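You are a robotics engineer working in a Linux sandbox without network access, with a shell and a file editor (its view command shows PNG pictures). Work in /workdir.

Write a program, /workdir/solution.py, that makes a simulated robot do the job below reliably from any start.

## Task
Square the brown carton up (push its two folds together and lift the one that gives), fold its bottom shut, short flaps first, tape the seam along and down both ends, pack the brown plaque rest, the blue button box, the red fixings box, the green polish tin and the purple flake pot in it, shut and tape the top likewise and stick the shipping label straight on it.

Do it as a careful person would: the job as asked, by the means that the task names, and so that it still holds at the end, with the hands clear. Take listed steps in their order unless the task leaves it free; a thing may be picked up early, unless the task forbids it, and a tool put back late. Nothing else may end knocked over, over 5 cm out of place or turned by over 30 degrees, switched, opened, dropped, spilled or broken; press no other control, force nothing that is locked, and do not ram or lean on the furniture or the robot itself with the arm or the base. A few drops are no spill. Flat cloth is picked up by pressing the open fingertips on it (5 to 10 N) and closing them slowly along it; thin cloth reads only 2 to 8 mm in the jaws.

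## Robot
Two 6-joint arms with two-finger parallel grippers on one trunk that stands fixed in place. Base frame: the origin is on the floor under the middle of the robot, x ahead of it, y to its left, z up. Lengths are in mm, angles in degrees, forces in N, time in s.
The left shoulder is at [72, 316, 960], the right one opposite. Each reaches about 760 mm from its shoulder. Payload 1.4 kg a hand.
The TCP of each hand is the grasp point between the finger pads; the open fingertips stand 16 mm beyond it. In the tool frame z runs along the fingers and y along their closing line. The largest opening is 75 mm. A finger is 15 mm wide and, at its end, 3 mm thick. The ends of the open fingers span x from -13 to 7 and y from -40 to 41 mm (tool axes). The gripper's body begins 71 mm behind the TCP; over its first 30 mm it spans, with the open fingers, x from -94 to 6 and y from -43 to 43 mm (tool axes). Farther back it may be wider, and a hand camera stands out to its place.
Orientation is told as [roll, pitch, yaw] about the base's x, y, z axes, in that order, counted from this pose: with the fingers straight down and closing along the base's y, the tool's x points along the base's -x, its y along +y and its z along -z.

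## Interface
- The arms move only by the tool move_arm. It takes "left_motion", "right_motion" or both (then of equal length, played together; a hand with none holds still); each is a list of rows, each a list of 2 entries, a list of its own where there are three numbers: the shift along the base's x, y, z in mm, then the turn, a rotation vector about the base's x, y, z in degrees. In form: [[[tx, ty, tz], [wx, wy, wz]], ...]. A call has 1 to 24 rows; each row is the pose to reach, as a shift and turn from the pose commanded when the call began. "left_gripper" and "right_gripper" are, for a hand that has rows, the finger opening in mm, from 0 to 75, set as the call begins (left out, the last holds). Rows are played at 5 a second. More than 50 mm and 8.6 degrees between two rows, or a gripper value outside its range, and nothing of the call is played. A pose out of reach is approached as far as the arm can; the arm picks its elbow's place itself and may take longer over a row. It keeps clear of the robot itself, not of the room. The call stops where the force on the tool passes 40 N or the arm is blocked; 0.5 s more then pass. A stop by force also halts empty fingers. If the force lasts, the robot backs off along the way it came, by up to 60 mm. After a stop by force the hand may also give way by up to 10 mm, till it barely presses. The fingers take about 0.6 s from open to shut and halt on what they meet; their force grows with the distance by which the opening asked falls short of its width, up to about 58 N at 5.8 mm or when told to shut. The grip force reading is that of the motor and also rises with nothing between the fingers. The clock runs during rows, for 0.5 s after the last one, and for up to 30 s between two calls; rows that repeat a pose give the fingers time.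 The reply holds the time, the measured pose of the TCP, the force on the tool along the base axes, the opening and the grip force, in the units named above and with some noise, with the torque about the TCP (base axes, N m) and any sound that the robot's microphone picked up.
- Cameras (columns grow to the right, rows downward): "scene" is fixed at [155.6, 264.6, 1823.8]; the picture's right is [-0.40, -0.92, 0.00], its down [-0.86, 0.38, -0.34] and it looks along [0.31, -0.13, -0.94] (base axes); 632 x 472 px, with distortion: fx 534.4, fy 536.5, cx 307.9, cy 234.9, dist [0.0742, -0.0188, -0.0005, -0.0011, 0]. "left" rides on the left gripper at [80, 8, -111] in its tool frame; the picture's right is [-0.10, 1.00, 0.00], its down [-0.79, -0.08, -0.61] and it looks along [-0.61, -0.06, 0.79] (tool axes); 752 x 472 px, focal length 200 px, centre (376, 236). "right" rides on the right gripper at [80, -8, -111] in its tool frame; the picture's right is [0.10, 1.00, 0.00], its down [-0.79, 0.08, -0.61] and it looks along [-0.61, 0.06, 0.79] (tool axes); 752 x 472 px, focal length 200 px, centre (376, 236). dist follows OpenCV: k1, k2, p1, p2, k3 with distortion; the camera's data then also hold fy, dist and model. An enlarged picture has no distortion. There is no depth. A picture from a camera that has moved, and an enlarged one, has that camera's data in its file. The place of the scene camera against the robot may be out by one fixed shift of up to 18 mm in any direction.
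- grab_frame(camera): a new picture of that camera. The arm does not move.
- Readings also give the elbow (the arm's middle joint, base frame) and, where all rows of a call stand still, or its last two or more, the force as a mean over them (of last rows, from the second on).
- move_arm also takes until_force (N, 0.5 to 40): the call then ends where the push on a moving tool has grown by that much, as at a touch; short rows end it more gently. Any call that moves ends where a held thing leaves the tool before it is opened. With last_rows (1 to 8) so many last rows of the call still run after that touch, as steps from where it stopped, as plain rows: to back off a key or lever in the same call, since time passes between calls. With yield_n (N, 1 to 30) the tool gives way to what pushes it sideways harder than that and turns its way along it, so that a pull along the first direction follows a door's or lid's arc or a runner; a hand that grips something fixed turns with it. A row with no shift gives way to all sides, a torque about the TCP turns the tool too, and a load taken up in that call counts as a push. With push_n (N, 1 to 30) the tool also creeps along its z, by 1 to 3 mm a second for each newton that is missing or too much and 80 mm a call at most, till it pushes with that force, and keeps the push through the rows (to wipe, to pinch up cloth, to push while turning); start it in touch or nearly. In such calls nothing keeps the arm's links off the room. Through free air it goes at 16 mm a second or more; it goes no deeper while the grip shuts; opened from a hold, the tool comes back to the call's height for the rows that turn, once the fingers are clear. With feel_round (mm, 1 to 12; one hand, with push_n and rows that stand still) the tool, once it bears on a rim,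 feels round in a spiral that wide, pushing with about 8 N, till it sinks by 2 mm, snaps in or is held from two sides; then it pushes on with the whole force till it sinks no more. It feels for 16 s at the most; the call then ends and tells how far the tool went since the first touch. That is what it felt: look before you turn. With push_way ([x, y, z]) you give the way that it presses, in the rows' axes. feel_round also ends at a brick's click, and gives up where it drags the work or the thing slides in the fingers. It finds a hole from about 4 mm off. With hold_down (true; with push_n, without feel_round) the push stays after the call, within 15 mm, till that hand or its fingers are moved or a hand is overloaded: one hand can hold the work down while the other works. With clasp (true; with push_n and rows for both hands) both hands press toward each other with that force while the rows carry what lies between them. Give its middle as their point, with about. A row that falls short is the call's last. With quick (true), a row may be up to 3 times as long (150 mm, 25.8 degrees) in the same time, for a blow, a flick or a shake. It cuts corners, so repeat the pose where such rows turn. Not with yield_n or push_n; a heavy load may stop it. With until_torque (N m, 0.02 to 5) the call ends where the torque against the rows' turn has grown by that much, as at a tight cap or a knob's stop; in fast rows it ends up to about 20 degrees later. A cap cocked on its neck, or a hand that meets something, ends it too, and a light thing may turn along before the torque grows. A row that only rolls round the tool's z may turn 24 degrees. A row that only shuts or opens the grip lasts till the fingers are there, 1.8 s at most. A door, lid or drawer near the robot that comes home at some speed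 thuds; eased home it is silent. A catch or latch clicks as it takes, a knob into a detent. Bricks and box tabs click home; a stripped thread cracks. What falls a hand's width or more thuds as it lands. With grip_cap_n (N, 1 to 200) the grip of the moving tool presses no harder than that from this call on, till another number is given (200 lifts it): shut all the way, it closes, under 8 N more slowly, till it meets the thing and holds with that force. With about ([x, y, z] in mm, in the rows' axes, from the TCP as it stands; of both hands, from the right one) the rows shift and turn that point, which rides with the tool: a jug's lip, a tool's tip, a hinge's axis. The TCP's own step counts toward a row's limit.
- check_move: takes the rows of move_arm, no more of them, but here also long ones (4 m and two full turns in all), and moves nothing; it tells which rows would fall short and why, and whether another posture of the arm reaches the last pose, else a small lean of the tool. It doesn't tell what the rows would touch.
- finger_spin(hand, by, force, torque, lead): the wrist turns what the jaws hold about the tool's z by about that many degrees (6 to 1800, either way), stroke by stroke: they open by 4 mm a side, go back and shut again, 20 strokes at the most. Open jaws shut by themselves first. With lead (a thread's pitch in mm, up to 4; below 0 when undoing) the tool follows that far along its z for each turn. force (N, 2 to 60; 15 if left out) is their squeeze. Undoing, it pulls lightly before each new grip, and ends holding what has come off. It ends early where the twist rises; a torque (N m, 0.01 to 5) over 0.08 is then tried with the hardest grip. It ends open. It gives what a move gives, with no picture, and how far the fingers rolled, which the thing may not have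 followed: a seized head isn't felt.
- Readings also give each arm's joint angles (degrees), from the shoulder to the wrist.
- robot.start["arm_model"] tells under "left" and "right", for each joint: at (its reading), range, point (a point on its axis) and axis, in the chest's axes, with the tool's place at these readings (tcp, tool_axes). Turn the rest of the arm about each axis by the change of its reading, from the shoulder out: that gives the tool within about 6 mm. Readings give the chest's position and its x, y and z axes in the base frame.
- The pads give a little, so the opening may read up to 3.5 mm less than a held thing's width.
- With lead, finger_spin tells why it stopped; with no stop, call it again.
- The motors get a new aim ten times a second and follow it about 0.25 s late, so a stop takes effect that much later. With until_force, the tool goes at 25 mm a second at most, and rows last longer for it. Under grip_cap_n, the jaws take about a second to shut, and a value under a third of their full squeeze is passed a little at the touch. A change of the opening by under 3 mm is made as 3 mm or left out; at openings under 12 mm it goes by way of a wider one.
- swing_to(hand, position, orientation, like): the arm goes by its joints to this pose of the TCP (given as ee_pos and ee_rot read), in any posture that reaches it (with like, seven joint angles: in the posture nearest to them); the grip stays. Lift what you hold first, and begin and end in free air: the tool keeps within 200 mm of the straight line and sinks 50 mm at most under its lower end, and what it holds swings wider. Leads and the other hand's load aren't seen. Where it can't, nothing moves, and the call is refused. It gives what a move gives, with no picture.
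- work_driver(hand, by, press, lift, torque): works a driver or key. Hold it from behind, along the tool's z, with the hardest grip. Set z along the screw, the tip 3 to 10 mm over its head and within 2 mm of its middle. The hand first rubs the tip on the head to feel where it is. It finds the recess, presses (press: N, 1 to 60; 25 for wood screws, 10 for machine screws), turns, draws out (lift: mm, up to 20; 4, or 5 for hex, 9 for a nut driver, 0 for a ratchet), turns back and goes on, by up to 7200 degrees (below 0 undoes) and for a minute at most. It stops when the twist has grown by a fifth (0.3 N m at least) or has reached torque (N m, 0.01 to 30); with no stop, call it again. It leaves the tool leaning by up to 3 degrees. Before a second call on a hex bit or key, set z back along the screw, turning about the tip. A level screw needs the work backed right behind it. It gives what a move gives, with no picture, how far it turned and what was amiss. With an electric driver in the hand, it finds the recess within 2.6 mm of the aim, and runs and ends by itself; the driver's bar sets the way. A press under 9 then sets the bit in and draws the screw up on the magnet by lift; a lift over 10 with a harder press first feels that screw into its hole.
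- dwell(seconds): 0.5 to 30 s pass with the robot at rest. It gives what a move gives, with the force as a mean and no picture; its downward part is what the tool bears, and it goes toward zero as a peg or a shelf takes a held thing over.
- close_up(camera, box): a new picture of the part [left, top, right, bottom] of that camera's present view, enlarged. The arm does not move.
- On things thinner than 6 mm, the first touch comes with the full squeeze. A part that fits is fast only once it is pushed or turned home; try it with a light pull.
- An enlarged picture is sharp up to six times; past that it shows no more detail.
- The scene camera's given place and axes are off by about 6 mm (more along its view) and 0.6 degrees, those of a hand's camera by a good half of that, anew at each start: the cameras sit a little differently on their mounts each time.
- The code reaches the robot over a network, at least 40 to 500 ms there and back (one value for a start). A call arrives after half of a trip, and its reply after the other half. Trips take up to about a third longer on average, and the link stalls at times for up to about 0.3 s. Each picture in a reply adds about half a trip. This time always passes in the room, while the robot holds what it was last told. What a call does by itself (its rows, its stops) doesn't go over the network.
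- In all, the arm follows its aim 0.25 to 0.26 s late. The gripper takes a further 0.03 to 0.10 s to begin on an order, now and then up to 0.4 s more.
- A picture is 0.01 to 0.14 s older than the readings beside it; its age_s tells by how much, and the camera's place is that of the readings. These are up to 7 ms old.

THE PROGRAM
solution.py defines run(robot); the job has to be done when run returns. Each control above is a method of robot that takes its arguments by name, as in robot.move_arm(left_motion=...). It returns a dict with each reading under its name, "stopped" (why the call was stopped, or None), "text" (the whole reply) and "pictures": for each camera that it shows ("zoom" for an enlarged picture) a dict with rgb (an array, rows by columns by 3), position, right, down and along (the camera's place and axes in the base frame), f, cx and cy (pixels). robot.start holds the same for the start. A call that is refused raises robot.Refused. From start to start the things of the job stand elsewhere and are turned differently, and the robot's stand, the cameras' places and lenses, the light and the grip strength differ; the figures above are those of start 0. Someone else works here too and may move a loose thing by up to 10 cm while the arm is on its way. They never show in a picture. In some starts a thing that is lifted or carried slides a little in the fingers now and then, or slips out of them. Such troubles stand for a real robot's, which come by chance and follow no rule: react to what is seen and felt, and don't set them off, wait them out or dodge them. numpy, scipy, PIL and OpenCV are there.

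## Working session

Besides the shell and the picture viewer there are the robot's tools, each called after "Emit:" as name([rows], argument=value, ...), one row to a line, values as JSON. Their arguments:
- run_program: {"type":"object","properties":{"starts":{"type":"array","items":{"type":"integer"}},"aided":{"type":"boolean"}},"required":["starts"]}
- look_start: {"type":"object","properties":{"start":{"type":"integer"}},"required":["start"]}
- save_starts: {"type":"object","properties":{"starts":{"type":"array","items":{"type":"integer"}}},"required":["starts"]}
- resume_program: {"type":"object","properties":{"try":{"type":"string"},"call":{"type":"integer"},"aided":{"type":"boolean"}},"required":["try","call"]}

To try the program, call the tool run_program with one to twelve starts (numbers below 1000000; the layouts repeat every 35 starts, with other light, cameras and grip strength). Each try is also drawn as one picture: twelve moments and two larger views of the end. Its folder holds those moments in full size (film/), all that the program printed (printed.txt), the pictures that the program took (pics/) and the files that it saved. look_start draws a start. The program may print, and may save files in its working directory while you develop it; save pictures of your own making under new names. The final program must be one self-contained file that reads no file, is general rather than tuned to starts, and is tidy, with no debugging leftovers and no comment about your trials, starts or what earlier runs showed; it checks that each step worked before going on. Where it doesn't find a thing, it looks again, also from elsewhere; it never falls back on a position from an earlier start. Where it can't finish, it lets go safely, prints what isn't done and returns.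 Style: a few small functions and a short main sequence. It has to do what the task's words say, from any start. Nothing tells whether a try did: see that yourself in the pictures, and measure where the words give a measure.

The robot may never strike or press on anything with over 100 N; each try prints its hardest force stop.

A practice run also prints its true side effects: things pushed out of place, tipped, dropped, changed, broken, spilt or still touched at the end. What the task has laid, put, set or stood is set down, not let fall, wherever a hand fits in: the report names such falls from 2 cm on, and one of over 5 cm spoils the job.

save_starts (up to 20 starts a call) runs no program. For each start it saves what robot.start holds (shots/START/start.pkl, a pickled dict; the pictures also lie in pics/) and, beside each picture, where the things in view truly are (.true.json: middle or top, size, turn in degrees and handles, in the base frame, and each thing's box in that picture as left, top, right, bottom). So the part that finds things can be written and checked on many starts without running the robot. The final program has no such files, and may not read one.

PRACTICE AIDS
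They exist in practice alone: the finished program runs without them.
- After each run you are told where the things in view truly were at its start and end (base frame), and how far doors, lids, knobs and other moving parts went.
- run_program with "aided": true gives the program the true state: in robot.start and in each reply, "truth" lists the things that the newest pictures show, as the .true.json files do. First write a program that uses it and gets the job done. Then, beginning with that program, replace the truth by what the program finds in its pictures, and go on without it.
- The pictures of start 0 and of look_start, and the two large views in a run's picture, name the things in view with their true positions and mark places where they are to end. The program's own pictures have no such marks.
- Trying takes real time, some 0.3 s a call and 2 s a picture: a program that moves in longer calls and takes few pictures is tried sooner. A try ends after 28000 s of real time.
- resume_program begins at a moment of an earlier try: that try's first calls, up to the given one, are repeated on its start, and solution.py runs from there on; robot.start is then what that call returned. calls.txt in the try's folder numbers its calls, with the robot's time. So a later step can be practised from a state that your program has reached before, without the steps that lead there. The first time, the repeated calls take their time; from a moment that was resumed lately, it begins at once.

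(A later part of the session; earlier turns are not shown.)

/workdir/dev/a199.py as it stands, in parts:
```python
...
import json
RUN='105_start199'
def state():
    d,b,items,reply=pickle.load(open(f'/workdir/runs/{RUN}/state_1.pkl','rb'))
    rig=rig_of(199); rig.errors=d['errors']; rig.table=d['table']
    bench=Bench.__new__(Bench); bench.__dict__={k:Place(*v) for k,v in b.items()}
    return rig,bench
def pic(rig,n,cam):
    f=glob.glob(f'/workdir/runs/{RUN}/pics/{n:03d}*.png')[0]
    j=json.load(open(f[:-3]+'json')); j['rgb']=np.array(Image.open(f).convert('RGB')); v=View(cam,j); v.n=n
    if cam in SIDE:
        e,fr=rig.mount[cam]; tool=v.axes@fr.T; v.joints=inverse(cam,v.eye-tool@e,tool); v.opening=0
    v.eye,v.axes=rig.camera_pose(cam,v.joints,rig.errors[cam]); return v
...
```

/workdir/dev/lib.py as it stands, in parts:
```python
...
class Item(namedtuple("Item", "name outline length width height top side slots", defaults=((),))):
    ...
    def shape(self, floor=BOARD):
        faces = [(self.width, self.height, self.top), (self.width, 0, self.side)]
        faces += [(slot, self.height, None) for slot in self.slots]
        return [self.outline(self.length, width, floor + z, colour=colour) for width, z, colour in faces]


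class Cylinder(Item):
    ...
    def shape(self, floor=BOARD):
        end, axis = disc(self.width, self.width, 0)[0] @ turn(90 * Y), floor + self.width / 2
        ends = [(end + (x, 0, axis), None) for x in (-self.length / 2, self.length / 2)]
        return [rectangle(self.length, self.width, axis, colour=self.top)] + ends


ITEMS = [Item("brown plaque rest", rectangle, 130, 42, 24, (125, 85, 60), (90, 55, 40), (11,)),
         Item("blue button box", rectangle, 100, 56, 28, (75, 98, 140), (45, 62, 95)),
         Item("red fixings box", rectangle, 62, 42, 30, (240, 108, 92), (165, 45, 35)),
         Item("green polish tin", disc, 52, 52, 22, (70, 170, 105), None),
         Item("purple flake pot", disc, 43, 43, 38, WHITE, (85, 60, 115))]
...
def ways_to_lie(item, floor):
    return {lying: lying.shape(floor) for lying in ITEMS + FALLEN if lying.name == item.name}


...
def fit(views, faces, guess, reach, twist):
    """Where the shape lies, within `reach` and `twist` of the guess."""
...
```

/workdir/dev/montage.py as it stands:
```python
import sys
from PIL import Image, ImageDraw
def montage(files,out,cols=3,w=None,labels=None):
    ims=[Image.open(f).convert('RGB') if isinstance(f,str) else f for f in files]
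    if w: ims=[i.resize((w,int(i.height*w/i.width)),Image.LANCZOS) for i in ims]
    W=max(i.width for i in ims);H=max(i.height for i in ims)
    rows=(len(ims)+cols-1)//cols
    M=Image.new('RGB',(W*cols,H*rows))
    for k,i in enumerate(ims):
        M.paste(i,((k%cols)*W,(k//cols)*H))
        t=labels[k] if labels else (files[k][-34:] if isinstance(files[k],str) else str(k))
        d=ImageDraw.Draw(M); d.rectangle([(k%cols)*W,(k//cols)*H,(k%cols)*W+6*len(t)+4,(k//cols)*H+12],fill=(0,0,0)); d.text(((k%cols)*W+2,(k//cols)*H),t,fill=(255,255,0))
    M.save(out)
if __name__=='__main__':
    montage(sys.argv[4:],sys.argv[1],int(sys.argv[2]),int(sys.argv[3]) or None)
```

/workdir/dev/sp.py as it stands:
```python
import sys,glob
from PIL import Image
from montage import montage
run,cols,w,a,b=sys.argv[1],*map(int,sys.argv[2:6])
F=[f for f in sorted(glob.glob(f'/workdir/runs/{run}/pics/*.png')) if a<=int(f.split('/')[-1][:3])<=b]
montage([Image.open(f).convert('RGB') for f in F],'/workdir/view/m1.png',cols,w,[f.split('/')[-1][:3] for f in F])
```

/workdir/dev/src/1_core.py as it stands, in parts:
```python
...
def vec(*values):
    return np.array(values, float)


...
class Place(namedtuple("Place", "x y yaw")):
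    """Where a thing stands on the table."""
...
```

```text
truly, at the start (base frame, mm): brown plaque rest middle [454.0, 527.0, 767.0], turned 67.0 degrees; brown carton inside top [442.0, 133.0, 828.0], turned -90.0 degrees; blue button box middle [656.0, 390.0, 769.0], turned 67.0 degrees; red fixings box middle [612.0, 502.0, 770.0], turned 67.0 degrees; green polish tin middle [507.0, 460.0, 766.0], turned 67.0 degrees; purple flake pot middle [567.0, 407.0, 774.0], turned 67.0 degrees; shipping label middle [465.0, -407.0, 830.0], turned -88.0 degrees; brown carton back bottom flap middle [394.0, -38.0, 752.0], turned to 0.0 degrees (shut 90.0, open 0.0); brown carton right bottom flap middle [398.0, -73.0, 745.0], turned to -0.0 degrees (shut 90.0, open 0.0); brown carton front bottom flap middle [393.0, 132.0, 742.0], turned to 0.0 degrees (shut 90.0, open 0.0); brown carton left bottom flap middle [396.0, 168.0, 749.0], turned to 0.0 degrees (shut 90.0, open 0.0); brown carton back wall middle [488.0, -37.0, 752.0], turned to 178.0 degrees (shut 90.0, open 0.0); brown carton right wall middle [488.0, -72.0, 745.0], turned to 2.0 degrees (shut 90.0, open 0.0); brown carton left wall middle [486.0, 168.0, 749.0], turned to 2.0 degrees (shut 90.0, open 0.0); brown carton back top flap middle [582.0, -36.0, 752.0], turned to 0.0 degrees (shut 90.0, open 0.0); brown carton right top flap middle [578.0, -71.0, 745.0], turned to -0.0 degrees (shut 90.0, open 0.0)
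truly, at the end (base frame, mm): brown carton middle [509.0, 45.0, 792.0], turned -88.0 degrees; brown plaque rest middle [460.0, 72.0, 759.0], turned -88.0 degrees; brown carton inside top [422.0, 43.0, 748.0], turned -88.0 degrees; blue button box middle [656.0, 390.0, 769.0], turned 67.0 degrees; red fixings box middle [612.0, 502.0, 770.0], turned 67.0 degrees; green polish tin middle [507.0, 460.0, 766.0], turned 67.0 degrees; purple flake pot middle [567.0, 407.0, 774.0], turned 67.0 degrees; shipping label middle [465.0, -407.0, 830.0], turned -88.0 degrees; brown carton left top flap middle [417.0, 190.0, 872.0], turned to -39.7 degrees (shut 90.0, open 0.0); brown carton right top flap middle [427.0, -109.0, 873.0], turned to -39.2 degrees (shut 90.0, open 0.0); brown carton back top flap middle [336.0, 36.0, 886.0], turned to 1.1 degrees (shut 90.0, open 0.0); brown carton left wall middle [419.0, 162.0, 792.0], turned to 88.3 degrees (shut 90.0, open 0.0); brown carton front top flap middle [508.0, 45.0, 886.0], turned to 1.1 degrees (shut 90.0, open 0.0); label feeder middle [491.0, -406.0, 792.0], turned -88.0 degrees; brown carton right wall middle [425.0, -81.0, 792.0], turned to 88.3 degrees (shut 90.0, open 0.0); red tape gun middle [502.0, -247.0, 784.0], turned 1.0 degrees
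truly, parts that move: brown carton back bottom flap turns from 90 (shut) to 0 (open) degrees: 0 at the start, 0 to 90.3 on the way, 90 at the end; brown carton right bottom flap turns from 90 (shut) to 0 (open) degrees: -0 at the start, -0 to 145.8 on the way, 89.9 at the end; brown carton front bottom flap turns from 90 (shut) to 0 (open) degrees: 0 at the start, 0 to 90.3 on the way, 90.2 at the end; brown carton left bottom flap turns from 90 (shut) to 0 (open) degrees: 0 at the start, 0 to 143.7 on the way, 89.9 at the end; brown carton back wall turns from 90 (shut) to 0 (open) degrees: 178 at the start, 45 to 178 on the way, 91.7 at the end; brown carton right wall turns from 90 (shut) to 0 (open) degrees: 2 at the start, 2 to 135 on the way, 88.3 at the end; brown carton left wall turns from 90 (shut) to 0 (open) degrees: 2 at the start, 2 to 135 on the way, 88.3 at the end; brown carton back top flap turns from 90 (shut) to 0 (open) degrees: 0 at the start, -0.3 to 2.7 on the way, 1.1 at the end
Giving up: the brown plaque rest is not to be seen. Not done: pack it, shut and tape its top, label it.

start 211: the program ran to its end; ended at 870 s after 377 calls; force stops 0; side effects: none; picture: runs/107_start211/film.png
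truly, at the start (base frame, mm): brown carton middle [513.0, -15.0, 742.0], turned -87.0 degrees; brown plaque rest middle [583.0, 495.0, 767.0], turned -20.0 degrees; brown carton inside top [468.0, -18.0, 828.0], turned -87.0 degrees; blue button box middle [457.0, 286.0, 769.0], turned -20.0 degrees; red fixings box middle [567.0, 336.0, 770.0], turned -20.0 degrees; green polish tin middle [519.0, 439.0, 766.0], turned -20.0 degrees; purple flake pot middle [469.0, 375.0, 774.0], turned -20.0 degrees; shipping label middle [461.0, -527.0, 830.0], turned -91.0 degrees; label feeder middle [487.0, -527.0, 792.0], turned -91.0 degrees; red tape gun middle [507.0, -370.0, 784.0], turned -1.0 degrees; packing board middle [507.0, -455.0, 747.0], turned -91.0 degrees; brown carton back bottom flap middle [429.0, -190.0, 752.0], turned to 0.0 degrees (shut 90.0, open 0.0); brown carton back wall middle [523.0, -185.0, 752.0], turned to 178.0 degrees (shut 90.0, open 0.0); order board middle [528.0, 377.0, 747.0], turned -20.0 degrees
truly, at the end (base frame, mm): brown carton middle [484.0, -117.0, 792.0], turned -166.0 degrees; brown carton inside top [463.0, -32.0, 748.0], turned -166.0 degrees; blue button box middle [512.0, 4.0, 761.0], turned -164.0 degrees; red fixings box middle [398.0, -84.0, 762.0], turned -164.0 degrees; shipping label middle [471.0, -71.0, 845.0], turned -76.0 degrees; brown carton right top flap middle [386.0, -52.0, 839.0], turned to 90.0 degrees (shut 90.0, open 0.0); brown carton front top flap middle [473.0, -75.0, 843.0], turned to 90.3 degrees (shut 90.0, open 0.0); brown carton right wall middle [344.0, -62.0, 792.0], turned to 89.9 degrees (shut 90.0, open 0.0); red tape gun middle [507.0, -374.0, 784.0], turned -4.0 degrees;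 brown carton back top flap middle [452.0, 10.0, 843.0], turned to 90.2 degrees (shut 90.0, open 0.0); brown carton back wall middle [442.0, 52.0, 792.0], turned to 90.1 degrees (shut 90.0, open 0.0); order board middle [528.0, 377.0, 747.0], turned -20.0 degrees; brown carton left top flap middle [539.0, -13.0, 839.0], turned to 90.0 degrees (shut 90.0, open 0.0); label feeder middle [487.0, -527.0, 792.0], turned -91.0 degrees; packing board middle [507.0, -455.0, 747.0], turned -91.0 degrees; brown carton front bottom flap middle [473.0, -75.0, 742.0], turned to 90.0 degrees (shut 90.0, open 0.0)
truly, parts that move: brown carton back bottom flap turns from 90 (shut) to 0 (open) degrees: 0 at the start, 0 to 90.3 on the way, 90 at the end; brown carton back wall turns from 90 (shut) to 0 (open) degrees: 178 at the start, 45 to 178 on the way, 90.1 at the end; brown carton back top flap turns from 90 (shut) to 0 (open) degrees: 0 at the start, -0.2 to 90.3 on the way, 90.2 at the end; brown carton right bottom flap turns from 90 (shut) to 0 (open) degrees: -0 at the start, -0 to 145.3 on the way, 89.7 at the end; brown carton front bottom flap turns from 90 (shut) to 0 (open) degrees: 0 at the start, 0 to 90.3 on the way, 90 at the end; brown carton left bottom flap turns from 90 (shut) to 0 (open) degrees: 0 at the start, 0 to 147 on the way, 89.7 at the end; brown carton left wall turns from 90 (shut) to 0 (open) degrees: 2 at the start, 2 to 116.4 on the way, 89.9 at the end; brown carton left top flap turns from 90 (shut) to 0 (open) degrees: 0 at the start, -80.2 to 137.2 on the way, 90 at the end
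The carton is packed, taped and labelled.

start 212: the program ran to its end; ended at 864 s after 380 calls; force stops 0; side effects: none; picture: runs/107_start212/film.png
truly, at the start (base frame, mm): brown carton middle [382.0, 37.0, 742.0], turned -107.0 degrees; brown plaque rest middle [500.0, 488.0, 767.0], turned -26.0 degrees; brown carton inside top [339.0, 50.0, 828.0], turned -107.0 degrees; blue button box middle [353.0, 293.0, 769.0], turned -26.0 degrees; red fixings box middle [467.0, 331.0, 770.0], turned -26.0 degrees; green polish tin middle [431.0, 439.0, 766.0], turned -26.0 degrees; purple flake pot middle [374.0, 381.0, 774.0], turned -26.0 degrees; shipping label middle [303.0, -522.0, 830.0], turned -93.0 degrees; red tape gun middle [354.0, -367.0, 784.0], turned -3.0 degrees; label feeder middle [329.0, -524.0, 792.0], turned -93.0 degrees; packing board middle [351.0, -453.0, 747.0], turned -93.0 degrees; brown carton right top flap middle [409.0, -185.0, 745.0], turned to -0.0 degrees (shut 90.0, open 0.0); brown carton right wall middle [323.0, -159.0, 745.0], turned to 2.0 degrees (shut 90.0, open 0.0); brown carton back wall middle [333.0, -125.0, 752.0], turned to 178.0 degrees (shut 90.0, open 0.0); brown carton back top flap middle [423.0, -152.0, 752.0], turned to 0.0 degrees (shut 90.0, open 0.0); brown carton right bottom flap middle [237.0, -133.0, 745.0], turned to -0.0 degrees (shut 90.0, open 0.0)
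truly, at the end (base frame, mm): brown carton middle [462.0, -129.0, 792.0], turned -170.0 degrees; brown carton inside top [447.0, -44.0, 748.0], turned -170.0 degrees; shipping label middle [449.0, -85.0, 845.0], turned -79.0 degrees; red tape gun middle [354.0, -373.0, 784.0], turned -5.0 degrees; brown carton right top flap middle [369.0, -58.0, 839.0], turned to 90.0 degrees (shut 90.0, open 0.0); brown carton front top flap middle [454.0, -87.0, 843.0], turned to 90.3 degrees (shut 90.0, open 0.0); brown carton right wall middle [326.0, -66.0, 792.0], turned to 89.8 degrees (shut 90.0, open 0.0); order board middle [433.0, 376.0, 747.0], turned -26.0 degrees; label feeder middle [329.0, -524.0, 792.0], turned -93.0 degrees; brown carton back top flap middle [438.0, -1.0, 843.0], turned to 90.2 degrees (shut 90.0, open 0.0); packing board middle [351.0, -453.0, 747.0], turned -93.0 degrees; brown carton back wall middle [430.0, 41.0, 792.0], turned to 90.2 degrees (shut 90.0, open 0.0); brown carton left top flap middle [524.0, -30.0, 839.0], turned to 90.0 degrees (shut 90.0, open 0.0); brown carton front bottom flap middle [454.0, -87.0, 742.0], turned to 90.0 degrees (shut 90.0, open 0.0)
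truly, parts that move: brown carton right top flap turns from 90 (shut) to 0 (open) degrees: -0 at the start, -73.6 to 135.2 on the way, 90 at the end; brown carton right wall turns from 90 (shut) to 0 (open) degrees: 2 at the start, 2 to 135 on the way, 89.8 at the end; brown carton back wall turns from 90 (shut) to 0 (open) degrees: 178 at the start, 45 to 178 on the way, 90.2 at the end; brown carton back top flap turns from 90 (shut) to 0 (open) degrees: 0 at the start, -1 to 90.3 on the way, 90.2 at the end; brown carton right bottom flap turns from 90 (shut) to 0 (open) degrees: -0 at the start, -0 to 143.3 on the way, 89.7 at the end; brown carton left wall turns from 90 (shut) to 0 (open) degrees: 2 at the start, 2 to 119.4 on the way, 89.8 at the end; brown carton left bottom flap turns from 90 (shut) to 0 (open) degrees: 0 at the start, 0 to 143 on the way, 89.7 at the end; brown carton left top flap turns from 90 (shut) to 0 (open) degrees: 0 at the start, -72.7 to 137.2 on the way, 90 at the end
The carton is packed, taped and labelled.

start 213: the program ran to its end; ended at 877 s after 384 calls; force stops 0; side effects: none; picture: runs/107_start213/film.png
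truly, at the start (base frame, mm): brown carton middle [380.0, 44.0, 742.0], turned -100.0 degrees; brown plaque rest middle [475.0, 249.0, 767.0], turned 179.0 degrees; brown carton inside top [337.0, 52.0, 828.0], turned -100.0 degrees; blue button box middle [526.0, 488.0, 769.0], turned 179.0 degrees; red fixings box middle [439.0, 405.0, 770.0], turned 179.0 degrees; green polish tin middle [517.0, 323.0, 766.0], turned 179.0 degrees; purple flake pot middle [544.0, 399.0, 774.0], turned 179.0 degrees; shipping label middle [311.0, -512.0, 830.0], turned -90.0 degrees; brown carton back bottom flap middle [258.0, -106.0, 752.0], turned to 0.0 degrees (shut 90.0, open 0.0); brown carton back wall middle [350.0, -123.0, 752.0], turned to 178.0 degrees (shut 90.0, open 0.0); brown carton front bottom flap middle [288.0, 61.0, 742.0], turned to 0.0 degrees (shut 90.0, open 0.0); brown carton left bottom flap middle [298.0, 95.0, 749.0], turned to 0.0 degrees (shut 90.0, open 0.0); brown carton left wall middle [387.0, 79.0, 749.0], turned to 2.0 degrees (shut 90.0, open 0.0); brown carton back top flap middle [443.0, -139.0, 752.0], turned to 0.0 degrees (shut 90.0, open 0.0); brown carton front top flap middle [473.0, 28.0, 742.0], turned to 0.0 degrees (shut 90.0, open 0.0); brown carton left top flap middle [475.0, 63.0, 749.0], turned to 0.0 degrees (shut 90.0, open 0.0)
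truly, at the end (base frame, mm): brown carton middle [478.0, -126.0, 792.0], turned -167.0 degrees; brown plaque rest middle [497.0, -72.0, 759.0], turned 12.0 degrees; brown carton inside top [459.0, -42.0, 748.0], turned -167.0 degrees; shipping label middle [463.0, -81.0, 845.0], turned -76.0 degrees; red tape gun middle [350.0, -361.0, 784.0], turned -2.0 degrees; brown carton right top flap middle [382.0, -59.0, 839.0], turned to 90.0 degrees (shut 90.0, open 0.0); brown carton front top flap middle [468.0, -84.0, 843.0], turned to 90.2 degrees (shut 90.0, open 0.0); label feeder middle [337.0, -512.0, 792.0], turned -90.0 degrees; brown carton back top flap middle [449.0, 1.0, 843.0], turned to 90.2 degrees (shut 90.0, open 0.0); packing board middle [356.0, -439.0, 747.0], turned -90.0 degrees; brown carton right wall middle [340.0, -68.0, 792.0], turned to 89.8 degrees (shut 90.0, open 0.0); brown carton back wall middle [439.0, 43.0, 792.0], turned to 90.2 degrees (shut 90.0, open 0.0); order board middle [489.0, 378.0, 747.0], turned 179.0 degrees; brown carton left top flap middle [535.0, -24.0, 839.0], turned to 90.0 degrees (shut 90.0, open 0.0)
truly, parts that move: brown carton back bottom flap turns from 90 (shut) to 0 (open) degrees: 0 at the start, 0 to 90.3 on the way, 90 at the end; brown carton back wall turns from 90 (shut) to 0 (open) degrees: 178 at the start, 45 to 178 on the way, 90.2 at the end; brown carton front bottom flap turns from 90 (shut) to 0 (open) degrees: 0 at the start, 0 to 90.3 on the way, 90 at the end; brown carton left bottom flap turns from 90 (shut) to 0 (open) degrees: 0 at the start, 0 to 142.8 on the way, 89.7 at the end; brown carton left wall turns from 90 (shut) to 0 (open) degrees: 2 at the start, 2 to 119.7 on the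 way, 89.8 at the end; brown carton back top flap turns from 90 (shut) to 0 (open) degrees: 0 at the start, -0.6 to 90.3 on the way, 90.2 at the end; brown carton front top flap turns from 90 (shut) to 0 (open) degrees: 0 at the start, -6 to 90.3 on the way, 90.2 at the end; brown carton left top flap turns from 90 (shut) to 0 (open) degrees: 0 at the start, -71.1 to 137.2 on the way, 90 at the end
The carton is packed, taped and labelled.

start 234: the program ran to its end; ended at 1164 s after 521 calls; force stops 0; side effects: none; picture: runs/107_start234/film.png
truly, at the start (base frame, mm): brown carton middle [425.0, 124.0, 742.0], turned -65.0 degrees; brown plaque rest middle [649.0, 192.0, 767.0], turned 177.0 degrees; brown carton inside top [384.0, 105.0, 828.0], turned -65.0 degrees; blue button box middle [706.0, 429.0, 769.0], turned 177.0 degrees; red fixings box middle [617.0, 349.0, 770.0], turned 177.0 degrees; green polish tin middle [693.0, 265.0, 766.0], turned 177.0 degrees; purple flake pot middle [721.0, 341.0, 774.0], turned 177.0 degrees; shipping label middle [467.0, -518.0, 830.0], turned -89.0 degrees; brown carton left bottom flap middle [328.0, 118.0, 749.0], turned to 0.0 degrees (shut 90.0, open 0.0); brown carton left wall middle [410.0, 156.0, 749.0], turned to 2.0 degrees (shut 90.0, open 0.0); brown carton front bottom flap middle [339.0, 85.0, 742.0], turned to 0.0 degrees (shut 90.0, open 0.0); brown carton back bottom flap middle [411.0, -69.0, 752.0], turned to 0.0 degrees (shut 90.0, open 0.0); brown carton right bottom flap middle [429.0, -100.0, 745.0], turned to -0.0 degrees (shut 90.0, open 0.0); brown carton left top flap middle [491.0, 194.0, 749.0], turned to 0.0 degrees (shut 90.0, open 0.0); brown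 carton front top flap middle [510.0, 163.0, 742.0], turned to 0.0 degrees (shut 90.0, open 0.0); brown carton back wall middle [496.0, -30.0, 752.0], turned to 178.0 degrees (shut 90.0, open 0.0)
truly, at the end (base frame, mm): brown carton middle [469.0, -132.0, 792.0], turned -170.0 degrees; brown plaque rest middle [491.0, -79.0, 759.0], turned 10.0 degrees; brown carton inside top [454.0, -47.0, 748.0], turned -170.0 degrees; blue button box middle [515.0, -9.0, 761.0], turned 8.0 degrees; red fixings box middle [385.0, -98.0, 762.0], turned 8.0 degrees; green polish tin middle [360.0, -53.0, 758.0], turned 40.0 degrees; purple flake pot middle [438.0, -25.0, 762.0], turned 3.0 degrees; shipping label middle [460.0, -85.0, 845.0], turned -79.0 degrees; brown carton back top flap middle [446.0, -4.0, 843.0], turned to 90.2 degrees (shut 90.0, open 0.0); brown carton back wall middle [438.0, 38.0, 792.0], turned to 90.3 degrees (shut 90.0, open 0.0); brown carton right top flap middle [376.0, -61.0, 839.0], turned to 90.0 degrees (shut 90.0, open 0.0); red tape gun middle [516.0, -358.0, 784.0], turned 0.0 degrees; brown carton front top flap middle [462.0, -90.0, 843.0], turned to 90.2 degrees (shut 90.0, open 0.0); label feeder middle [493.0, -518.0, 792.0], turned -89.0 degrees; brown carton left top flap middle [531.0, -33.0, 839.0], turned to 90.0 degrees (shut 90.0, open 0.0); brown carton right wall middle [334.0, -68.0, 792.0], turned to 89.7 degrees (shut 90.0, open 0.0)
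truly, parts that move: brown carton left bottom flap turns from 90 (shut) to 0 (open) degrees: 0 at the start, 0 to 145.4 on the way, 89.7 at the end; brown carton left wall turns from 90 (shut) to 0 (open) degrees: 2 at the start, 2 to 135 on the way, 89.7 at the end; brown carton front bottom flap turns from 90 (shut) to 0 (open) degrees: 0 at the start, 0 to 90.3 on the way, 90 at the end; brown carton back bottom flap turns from 90 (shut) to 0 (open) degrees: 0 at the start, 0 to 90.3 on the way, 90 at the end; brown carton right bottom flap turns from 90 (shut) to 0 (open) degrees: -0 at the start, -0 to 144 on the way, 89.7 at the end; brown carton left top flap turns from 90 (shut) to 0 (open) degrees: 0 at the start, -73.3 to 137.3 on the way, 90 at the end; brown carton front top flap turns from 90 (shut) to 0 (open) degrees: 0 at the start, -4.9 to 90.3 on the way, 90.2 at the end; brown carton back wall turns from 90 (shut) to 0 (open) degrees: 178 at the start, 45 to 178 on the way, 90.3 at the end
Backing off: stopped in row 6 (left hand): the held thing left the tool; the commanded pose is now the measured one
Backing off: stopped in row 6 (left hand): the held thing left the tool; the commanded pose is now the measured one
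Backing off: stopped in row 8 (left hand): the held thing left the tool; the commanded pose is now the measured one
Backing off: stopped in row 6 (right hand): the held thing left the tool; the commanded pose is now the measured one
The carton is packed, taped and labelled.

start 235: the program ran to its end; ended at 1032 s after 440 calls; force stops 0; side effects: none; picture: runs/107_start235/film.png
truly, at the start (base frame, mm): brown carton middle [377.0, 125.0, 742.0], turned -90.0 degrees; brown plaque rest middle [419.0, 534.0, 767.0], turned 61.0 degrees; brown carton inside top [332.0, 125.0, 828.0], turned -90.0 degrees; blue button box middle [606.0, 378.0, 769.0], turned 61.0 degrees; red fixings box middle [573.0, 493.0, 770.0], turned 61.0 degrees; green polish tin middle [464.0, 463.0, 766.0], turned 61.0 degrees; purple flake pot middle [519.0, 403.0, 774.0], turned 61.0 degrees; shipping label middle [357.0, -417.0, 830.0], turned -90.0 degrees; label feeder middle [383.0, -417.0, 792.0], turned -90.0 degrees; red tape gun middle [400.0, -260.0, 784.0], turned 0.0 degrees; packing board middle [402.0, -345.0, 747.0], turned -90.0 degrees; brown carton right bottom flap middle [287.0, -80.0, 745.0], turned to -0.0 degrees (shut 90.0, open 0.0); brown carton right wall middle [377.0, -80.0, 745.0], turned to 2.0 degrees (shut 90.0, open 0.0); brown carton back bottom flap middle [283.0, -45.0, 752.0], turned to 0.0 degrees (shut 90.0, open 0.0); brown carton back wall middle [377.0, -45.0, 752.0], turned to 178.0 degrees (shut 90.0, open 0.0); brown carton back top flap middle [471.0, -45.0, 752.0], turned to 0.0 degrees (shut 90.0, open 0.0)
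truly, at the end (base frame, mm): brown carton middle [458.0, -139.0, 792.0], turned -170.0 degrees; brown carton inside top [443.0, -54.0, 748.0], turned -170.0 degrees; blue button box middle [496.0, -17.0, 761.0], turned -173.0 degrees; shipping label middle [451.0, -94.0, 845.0], turned -79.0 degrees; brown carton right top flap middle [366.0, -67.0, 839.0], turned to 90.0 degrees (shut 90.0, open 0.0); brown carton front top flap middle [451.0, -97.0, 843.0], turned to 90.2 degrees (shut 90.0, open 0.0); red tape gun middle [397.0, -259.0, 784.0], turned 0.0 degrees; label feeder middle [383.0, -417.0, 792.0], turned -90.0 degrees; brown carton right wall middle [323.0, -75.0, 792.0], turned to 89.7 degrees (shut 90.0, open 0.0); brown carton back top flap middle [435.0, -11.0, 843.0], turned to 90.2 degrees (shut 90.0, open 0.0); packing board middle [402.0, -345.0, 747.0], turned -90.0 degrees; brown carton left top flap middle [521.0, -40.0, 839.0], turned to 90.0 degrees (shut 90.0, open 0.0); brown carton front bottom flap middle [451.0, -97.0, 742.0], turned to 90.0 degrees (shut 90.0, open 0.0); brown carton back wall middle [428.0, 32.0, 792.0], turned to 90.3 degrees (shut 90.0, open 0.0); order board middle [527.0, 462.0, 747.0], turned 61.0 degrees
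truly, parts that move: brown carton right bottom flap turns from 90 (shut) to 0 (open) degrees: -0 at the start, -0 to 144.1 on the way, 89.7 at the end; brown carton right wall turns from 90 (shut) to 0 (open) degrees: 2 at the start, 2 to 135 on the way, 89.7 at the end; brown carton back bottom flap turns from 90 (shut) to 0 (open) degrees: 0 at the start, 0 to 90.3 on the way, 90 at the end; brown carton back wall turns from 90 (shut) to 0 (open) degrees: 178 at the start, 45 to 178 on the way, 90.3 at the end; brown carton back top flap turns from 90 (shut) to 0 (open) degrees: 0 at the start, -0.4 to 90.3 on the way, 90.2 at the end; brown carton left top flap turns from 90 (shut) to 0 (open) degrees: 0 at the start, -78.9 to 137.2 on the way, 90 at the end; brown carton left wall turns from 90 (shut) to 0 (open) degrees: 2 at the start, 2 to 135 on the way, 89.7 at the end; brown carton front top flap turns from 90 (shut) to 0 (open) degrees: 0 at the start, -6.3 to 90.3 on the way, 90.2 at the end
Backing off: stopped in row 5 (right hand): the held thing left the tool; the commanded pose is now the measured one
The carton is packed, taped and labelled.
```

```bash
cd /workdir/dev; cp ../solution.py solution_107.py; cp -r src src_bak_107; ls ../runs/107_start210/pics | grep png | tail -22 | cut -c1-3 | tr '\n' ' '; python - <<'E'
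def seq(s): return [l.split()[-1] for l in open(f'/workdir/runs/107_start{s}/calls.txt') if l.strip()]
C={'move_arm':'m','close_up':'c','grab_frame':'g','swing_to':'s','dwell':'d','check_move':'k'}
for s in (210,): print(s,''.join(C.get(x,'?') for x in seq(s)))
E
n=$(ls ../runs/107_start210/pics | grep png | tail -16 | head -1 | cut -c1-3); python sp.py 107_start210 4 450 $((10#$n)) 999
```

```text
226 227 228 234 235 236 241 242 243 245 248 258 260 263 264 265 267 269 271 274 276 278 210 mssggmggmggmggmggmggmmggmggmggmggmgggcccmcccmmmmmcccmmmmmcccmmmmmmmcccmmmmmdmmcccmmmmmmmmmcccmmdmmcccmmmmcccmmmmcccmmmmdmmccmcmcmmgmgmgmmmmmmmmmmmmmmmmmmccccmmmmcccmmmmcccmmmmmmmmmcccmmmmmmmmmcccmmmmcccmmmmcccmcmcmmmmmmmmmcmcmcccmcmcmcmcmcmcmmm
```

View /workdir/view/m1.png

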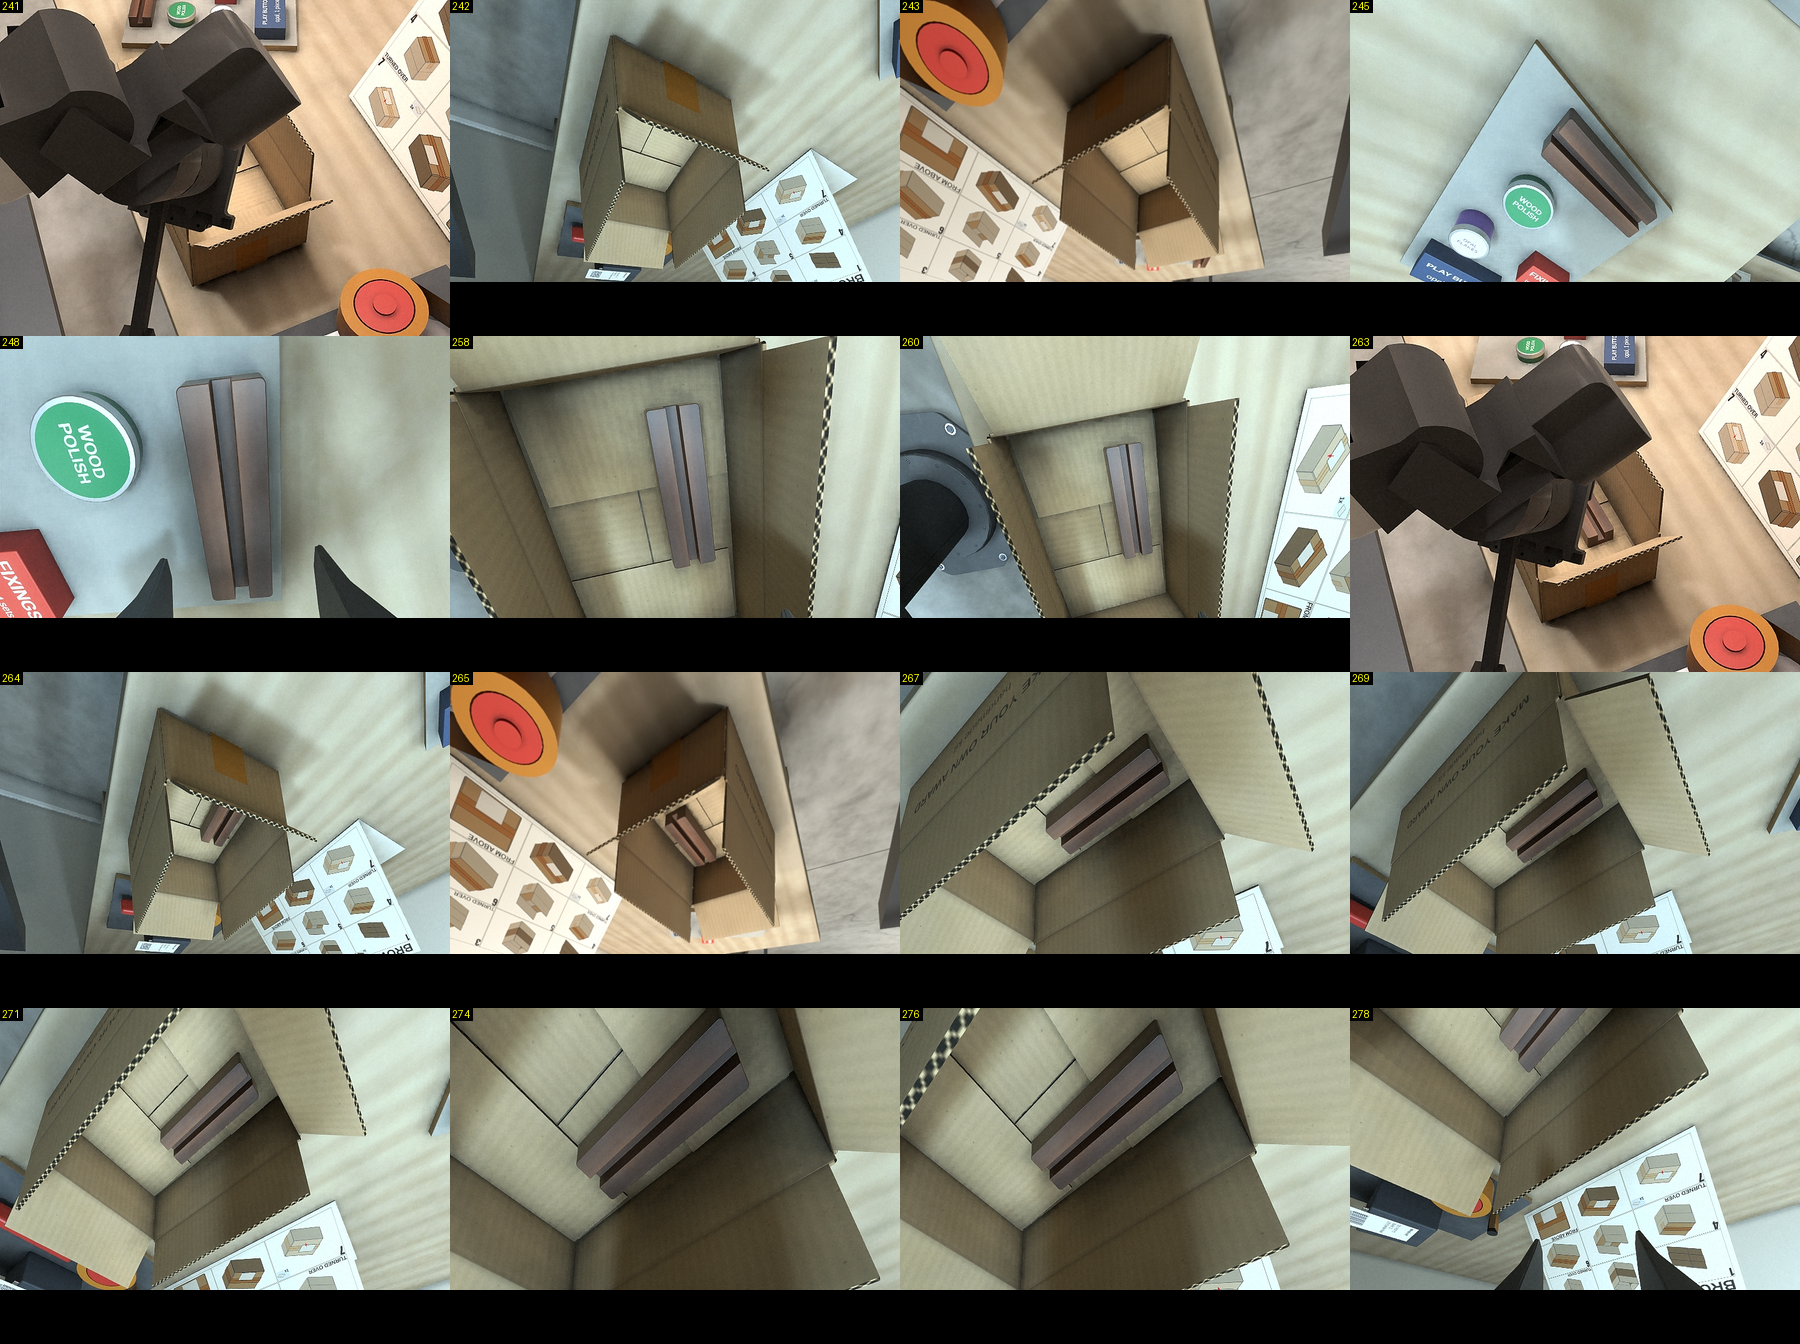

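Emit:
save_starts(starts=[210])

```text
shots/210: start.pkl, pics/000_scene.true.json, pics/000_right.true.json, pics/000_left.true.json
```

```bash
cd /workdir/dev; grep -n "def pack_item" -A22 src_bak_086/5_pack.py; grep -n "def shows_inside" -A10 src_bak_086/5_pack.py; python rb.py 107_start210 210 >/dev/null; sed -e 's/105_start199/107_start210/; s/rig_of(199)/rig_of(210)/' a199.py | sed '/^if __name__/,$d' > a210.py; cat > a210b.py <<'E'
from a210 import *
rig,bench=state(); item=ITEMS[0]
for n,reach in ((258,60),(260,120),(267,60),(271,60),(274,60)):
    V=[pic(rig,n,'left')]
    for lying,f in ways_to_lie(item,7).items():
        r=fit(V,f,Place(460,70,67),reach,90); e=fit(V,[(c,None) for c,_ in f],Place(460,70,67),reach,90); t=fit(V,f,Place(460,72,92),8,3)
        print(n,lying.width,vec(*r.place).round(),round(float(r.score),2),'| edges',vec(*e.place).round(),round(float(e.score),2),'| true',round(float(t.score),2))
for n,c in ((264,'left'),(265,'right')):
    r=fit([pic(rig,n,c)],item.shape(7),Place(460,70,67),60,90); print(n,r)
for n in (245,248): print(n,fit([pic(rig,n,'left')],item.shape(),Place(454,527,67),20,10))
for n in (245,248,258,260,267):
    v=pic(rig,n,'left'); print(n,np.percentile(v.rgb.reshape(-1,3),95,axis=0))
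E
python a210b.py; sed -n '/^class View/,/^class Rig/p' src/1_core.py
```

```text
115:def pack_item(rig, bench, item):
116-    tilt = 0
117-    for _ in range(5):
118-        with rig.backing_off():
119-            if not rig.holds("left"):
120-                tilt = take_item(rig, bench, item)
121-            try:
122-                put_item(rig, bench.carton, item, tilt)
123-            finally:
124-                bench.items[item] = Place(*rig.where("left")[:2], bench.items[item].yaw)
125-        packed = not rig.holds("left") and shows_inside(rig, bench, item)
126-        see_carton(rig, bench, SPREAD)
127-        if packed:
128-            return
129-    raise Failed(f"the {item.name} cannot be packed")
130-
131-
132-def pack(rig, bench):
133-    bring(rig, bench, UPRIGHT, standing(UPRIGHT), bench.packing)
134-    spread_flaps(rig, bench)
135-    for item in sorted(ITEMS, key=lambda item: from_shoulder(bench.items[item])):
136-        pack_item(rig, bench, item)
137-
109:def shows_inside(rig, bench, item):
110-    """Whether the thing is seen in the carton, below where the hand let it go."""
111-    place, score, _ = glimpse(rig, {"packed": item.shape(2 * CARD)}, bench.items[item], ["left"], 60, item.twist)[1]
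112-    return score > FAINT and bench.carton.covers(place, WIDTH, LENGTH)
113-
114-
115-def pack_item(rig, bench, item):
116-    tilt = 0
117-    for _ in range(5):
118-        with rig.backing_off():
119-            if not rig.holds("left"):
258 42 [462.  57.  93.] 0.32 | edges [461.  74.  93.] 1.45 | true 0.32
258 24 [521.   8.  92.] 0.3 | edges [452.  75.  93.] 1.26 | true 0.32
260 42 [462.  66.  93.] 0.34 | edges [462.  76.  93.] 1.54 | true 0.34
260 24 [520.  45.  93.] 0.43 | edges [451.  75.  93.] 1.25 | true 0.26
267 42 [462.  74.  93.] 0.64 | edges [462.  75.  93.] 1.58 | true 0.65
267 24 [444.  77.  93.] 0.36 | edges [444.  82.  93.] 1.02 | true 0.36
271 42 [461.  89.  93.] 0.57 | edges [461.  89.  93.] 1.69 | true 0.61
271 24 [446.  79.  93.] 0.39 | edges [461.  83.  93.] 1.28 | true 0.39
274 42 [461.  74.  93.] 0.56 | edges [461.  74.  93.] 1.68 | true 0.56
274 24 [461.  65.  93.] 0.44 | edges [461.  65.  93.] 1.48 | true 0.47
264 Fit(place=Place(x=np.float64(463.78605430136577), y=np.float64(37.96841794248209), yaw=np.float64(93.19275830560281)), score=np.float64(0.34018224380093687), merit=np.float64(0.34018224380093687))
265 Fit(place=Place(x=np.float64(460.67341915342064), y=np.float64(75.31982835982544), yaw=np.float64(92.66516301461891)), score=np.float64(0.9534322692915828), merit=np.float64(0.9534322692915828))
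245 Fit(place=Place(x=np.float64(446.6599141799127), y=np.float64(530.1126351479451), yaw=np.float64(67.65592928068267)), score=np.float64(0.7279859924164597), merit=np.float64(0.7279859924164597))
248 Fit(place=Place(x=np.float64(448.00675248675395), y=np.float64(528.3468383068413), yaw=np.float64(67.65592928068267)), score=np.float64(0.2872274873367383), merit=np.float64(0.2872274873367383))
245 [209. 226. 217.]
248 [204. 217. 218.]
258 [211. 223. 205.]
260 [237. 254. 254.]
267 [208. 224. 208.]
class View:
    """A picture with its camera's data."""
    joints, opening = None, 0

    def __init__(self, camera, picture):
        self.camera, self.rgb = camera, np.asarray(picture["rgb"], np.uint8)
        self.focal = vec(picture["f"], picture.get("fy", picture["f"]))
        self.centre = vec(picture["cx"], picture["cy"]) - .5
        self.lens = vec(*picture.get("dist", [0] * 5))
        self.size = vec(*self.rgb.shape[1::-1])
        self.eye = vec(*picture["position"])
        self.axes = Rotation.from_matrix(np.column_stack([picture[k] for k in ("right", "down", "along")])).as_matrix()

    def pixels(self, points):
        d = (points - self.eye) @ self.axes
        depth = np.maximum(d[..., 2], 1e-3)
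        x, y = d[..., 0] / depth, d[..., 1] / depth
        if self.lens.any():
            k1, k2, p1, p2, k3 = self.lens
            r = np.minimum(x * x + y * y, 1.5)
            gain = 1 + r * (k1 + r * (k2 + r * k3))
            x, y = x * gain + 2 * p1 * x * y + p2 * (r + 2 * x * x), y * gain + 2 * p2 * x * y + p1 * (r + 2 * y * y)
        return np.clip(np.stack([x, y], -1) * self.focal + self.centre, -1e4, 1e4).astype(np.float32)

    @cached_property
    def edges(self):
        """Direction (as a doubled angle) and local distinctness of edges."""
        tones = blurred(np.sqrt(np.float32(self.rgb)), 1)
        down, right = np.gradient(tones - .6 * tones.mean(2, keepdims=True), axis=(0, 1))
        energy = (right ** 2 + down ** 2).sum(2)
        field = np.dstack([(right ** 2 - down ** 2).sum(2), 2 * (right * down).sum(2)])
        return field / (blurred(energy, 3) + 4 * np.median(energy) + 1e-4)[..., None]

    def blank(self, points):
        """Greys out the part of the picture that a thing with these corners takes up."""
        self.rgb = cv2.fillConvexPoly(self.rgb.copy(), cv2.convexHull(np.int32(self.pixels(points))), (128, 128, 128))

    def shows(self, pixels):
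        """Which pixels lie in the picture and are not hidden by the camera's own hand."""
        u, v = pixels[..., 0], pixels[..., 1]
        shown = (u >= 1) & (v >= 1) & (u <= self.size[0] - 2) & (v <= self.size[1] - 2)
        if self.camera in SIDE:
            x, y = abs(u - self.centre[0]) / self.focal[0] - self.opening / 290, (v - self.centre[1]) / self.focal[1]
            shown &= (y < -.15) | (x > .17 + .7 * y) | (x < -.02) & (y < .33)
        return shown


def blurred(image, sigma):
    return cv2.GaussianBlur(image, (0, 0), max(sigma, .7))


def sample(image, pixels):
    return cv2.remap(image, pixels, None, cv2.INTER_LINEAR, borderMode=cv2.BORDER_REPLICATE)


# ---------------------------------------------------------------- the robot, with its errors taken out

class Rig:
```

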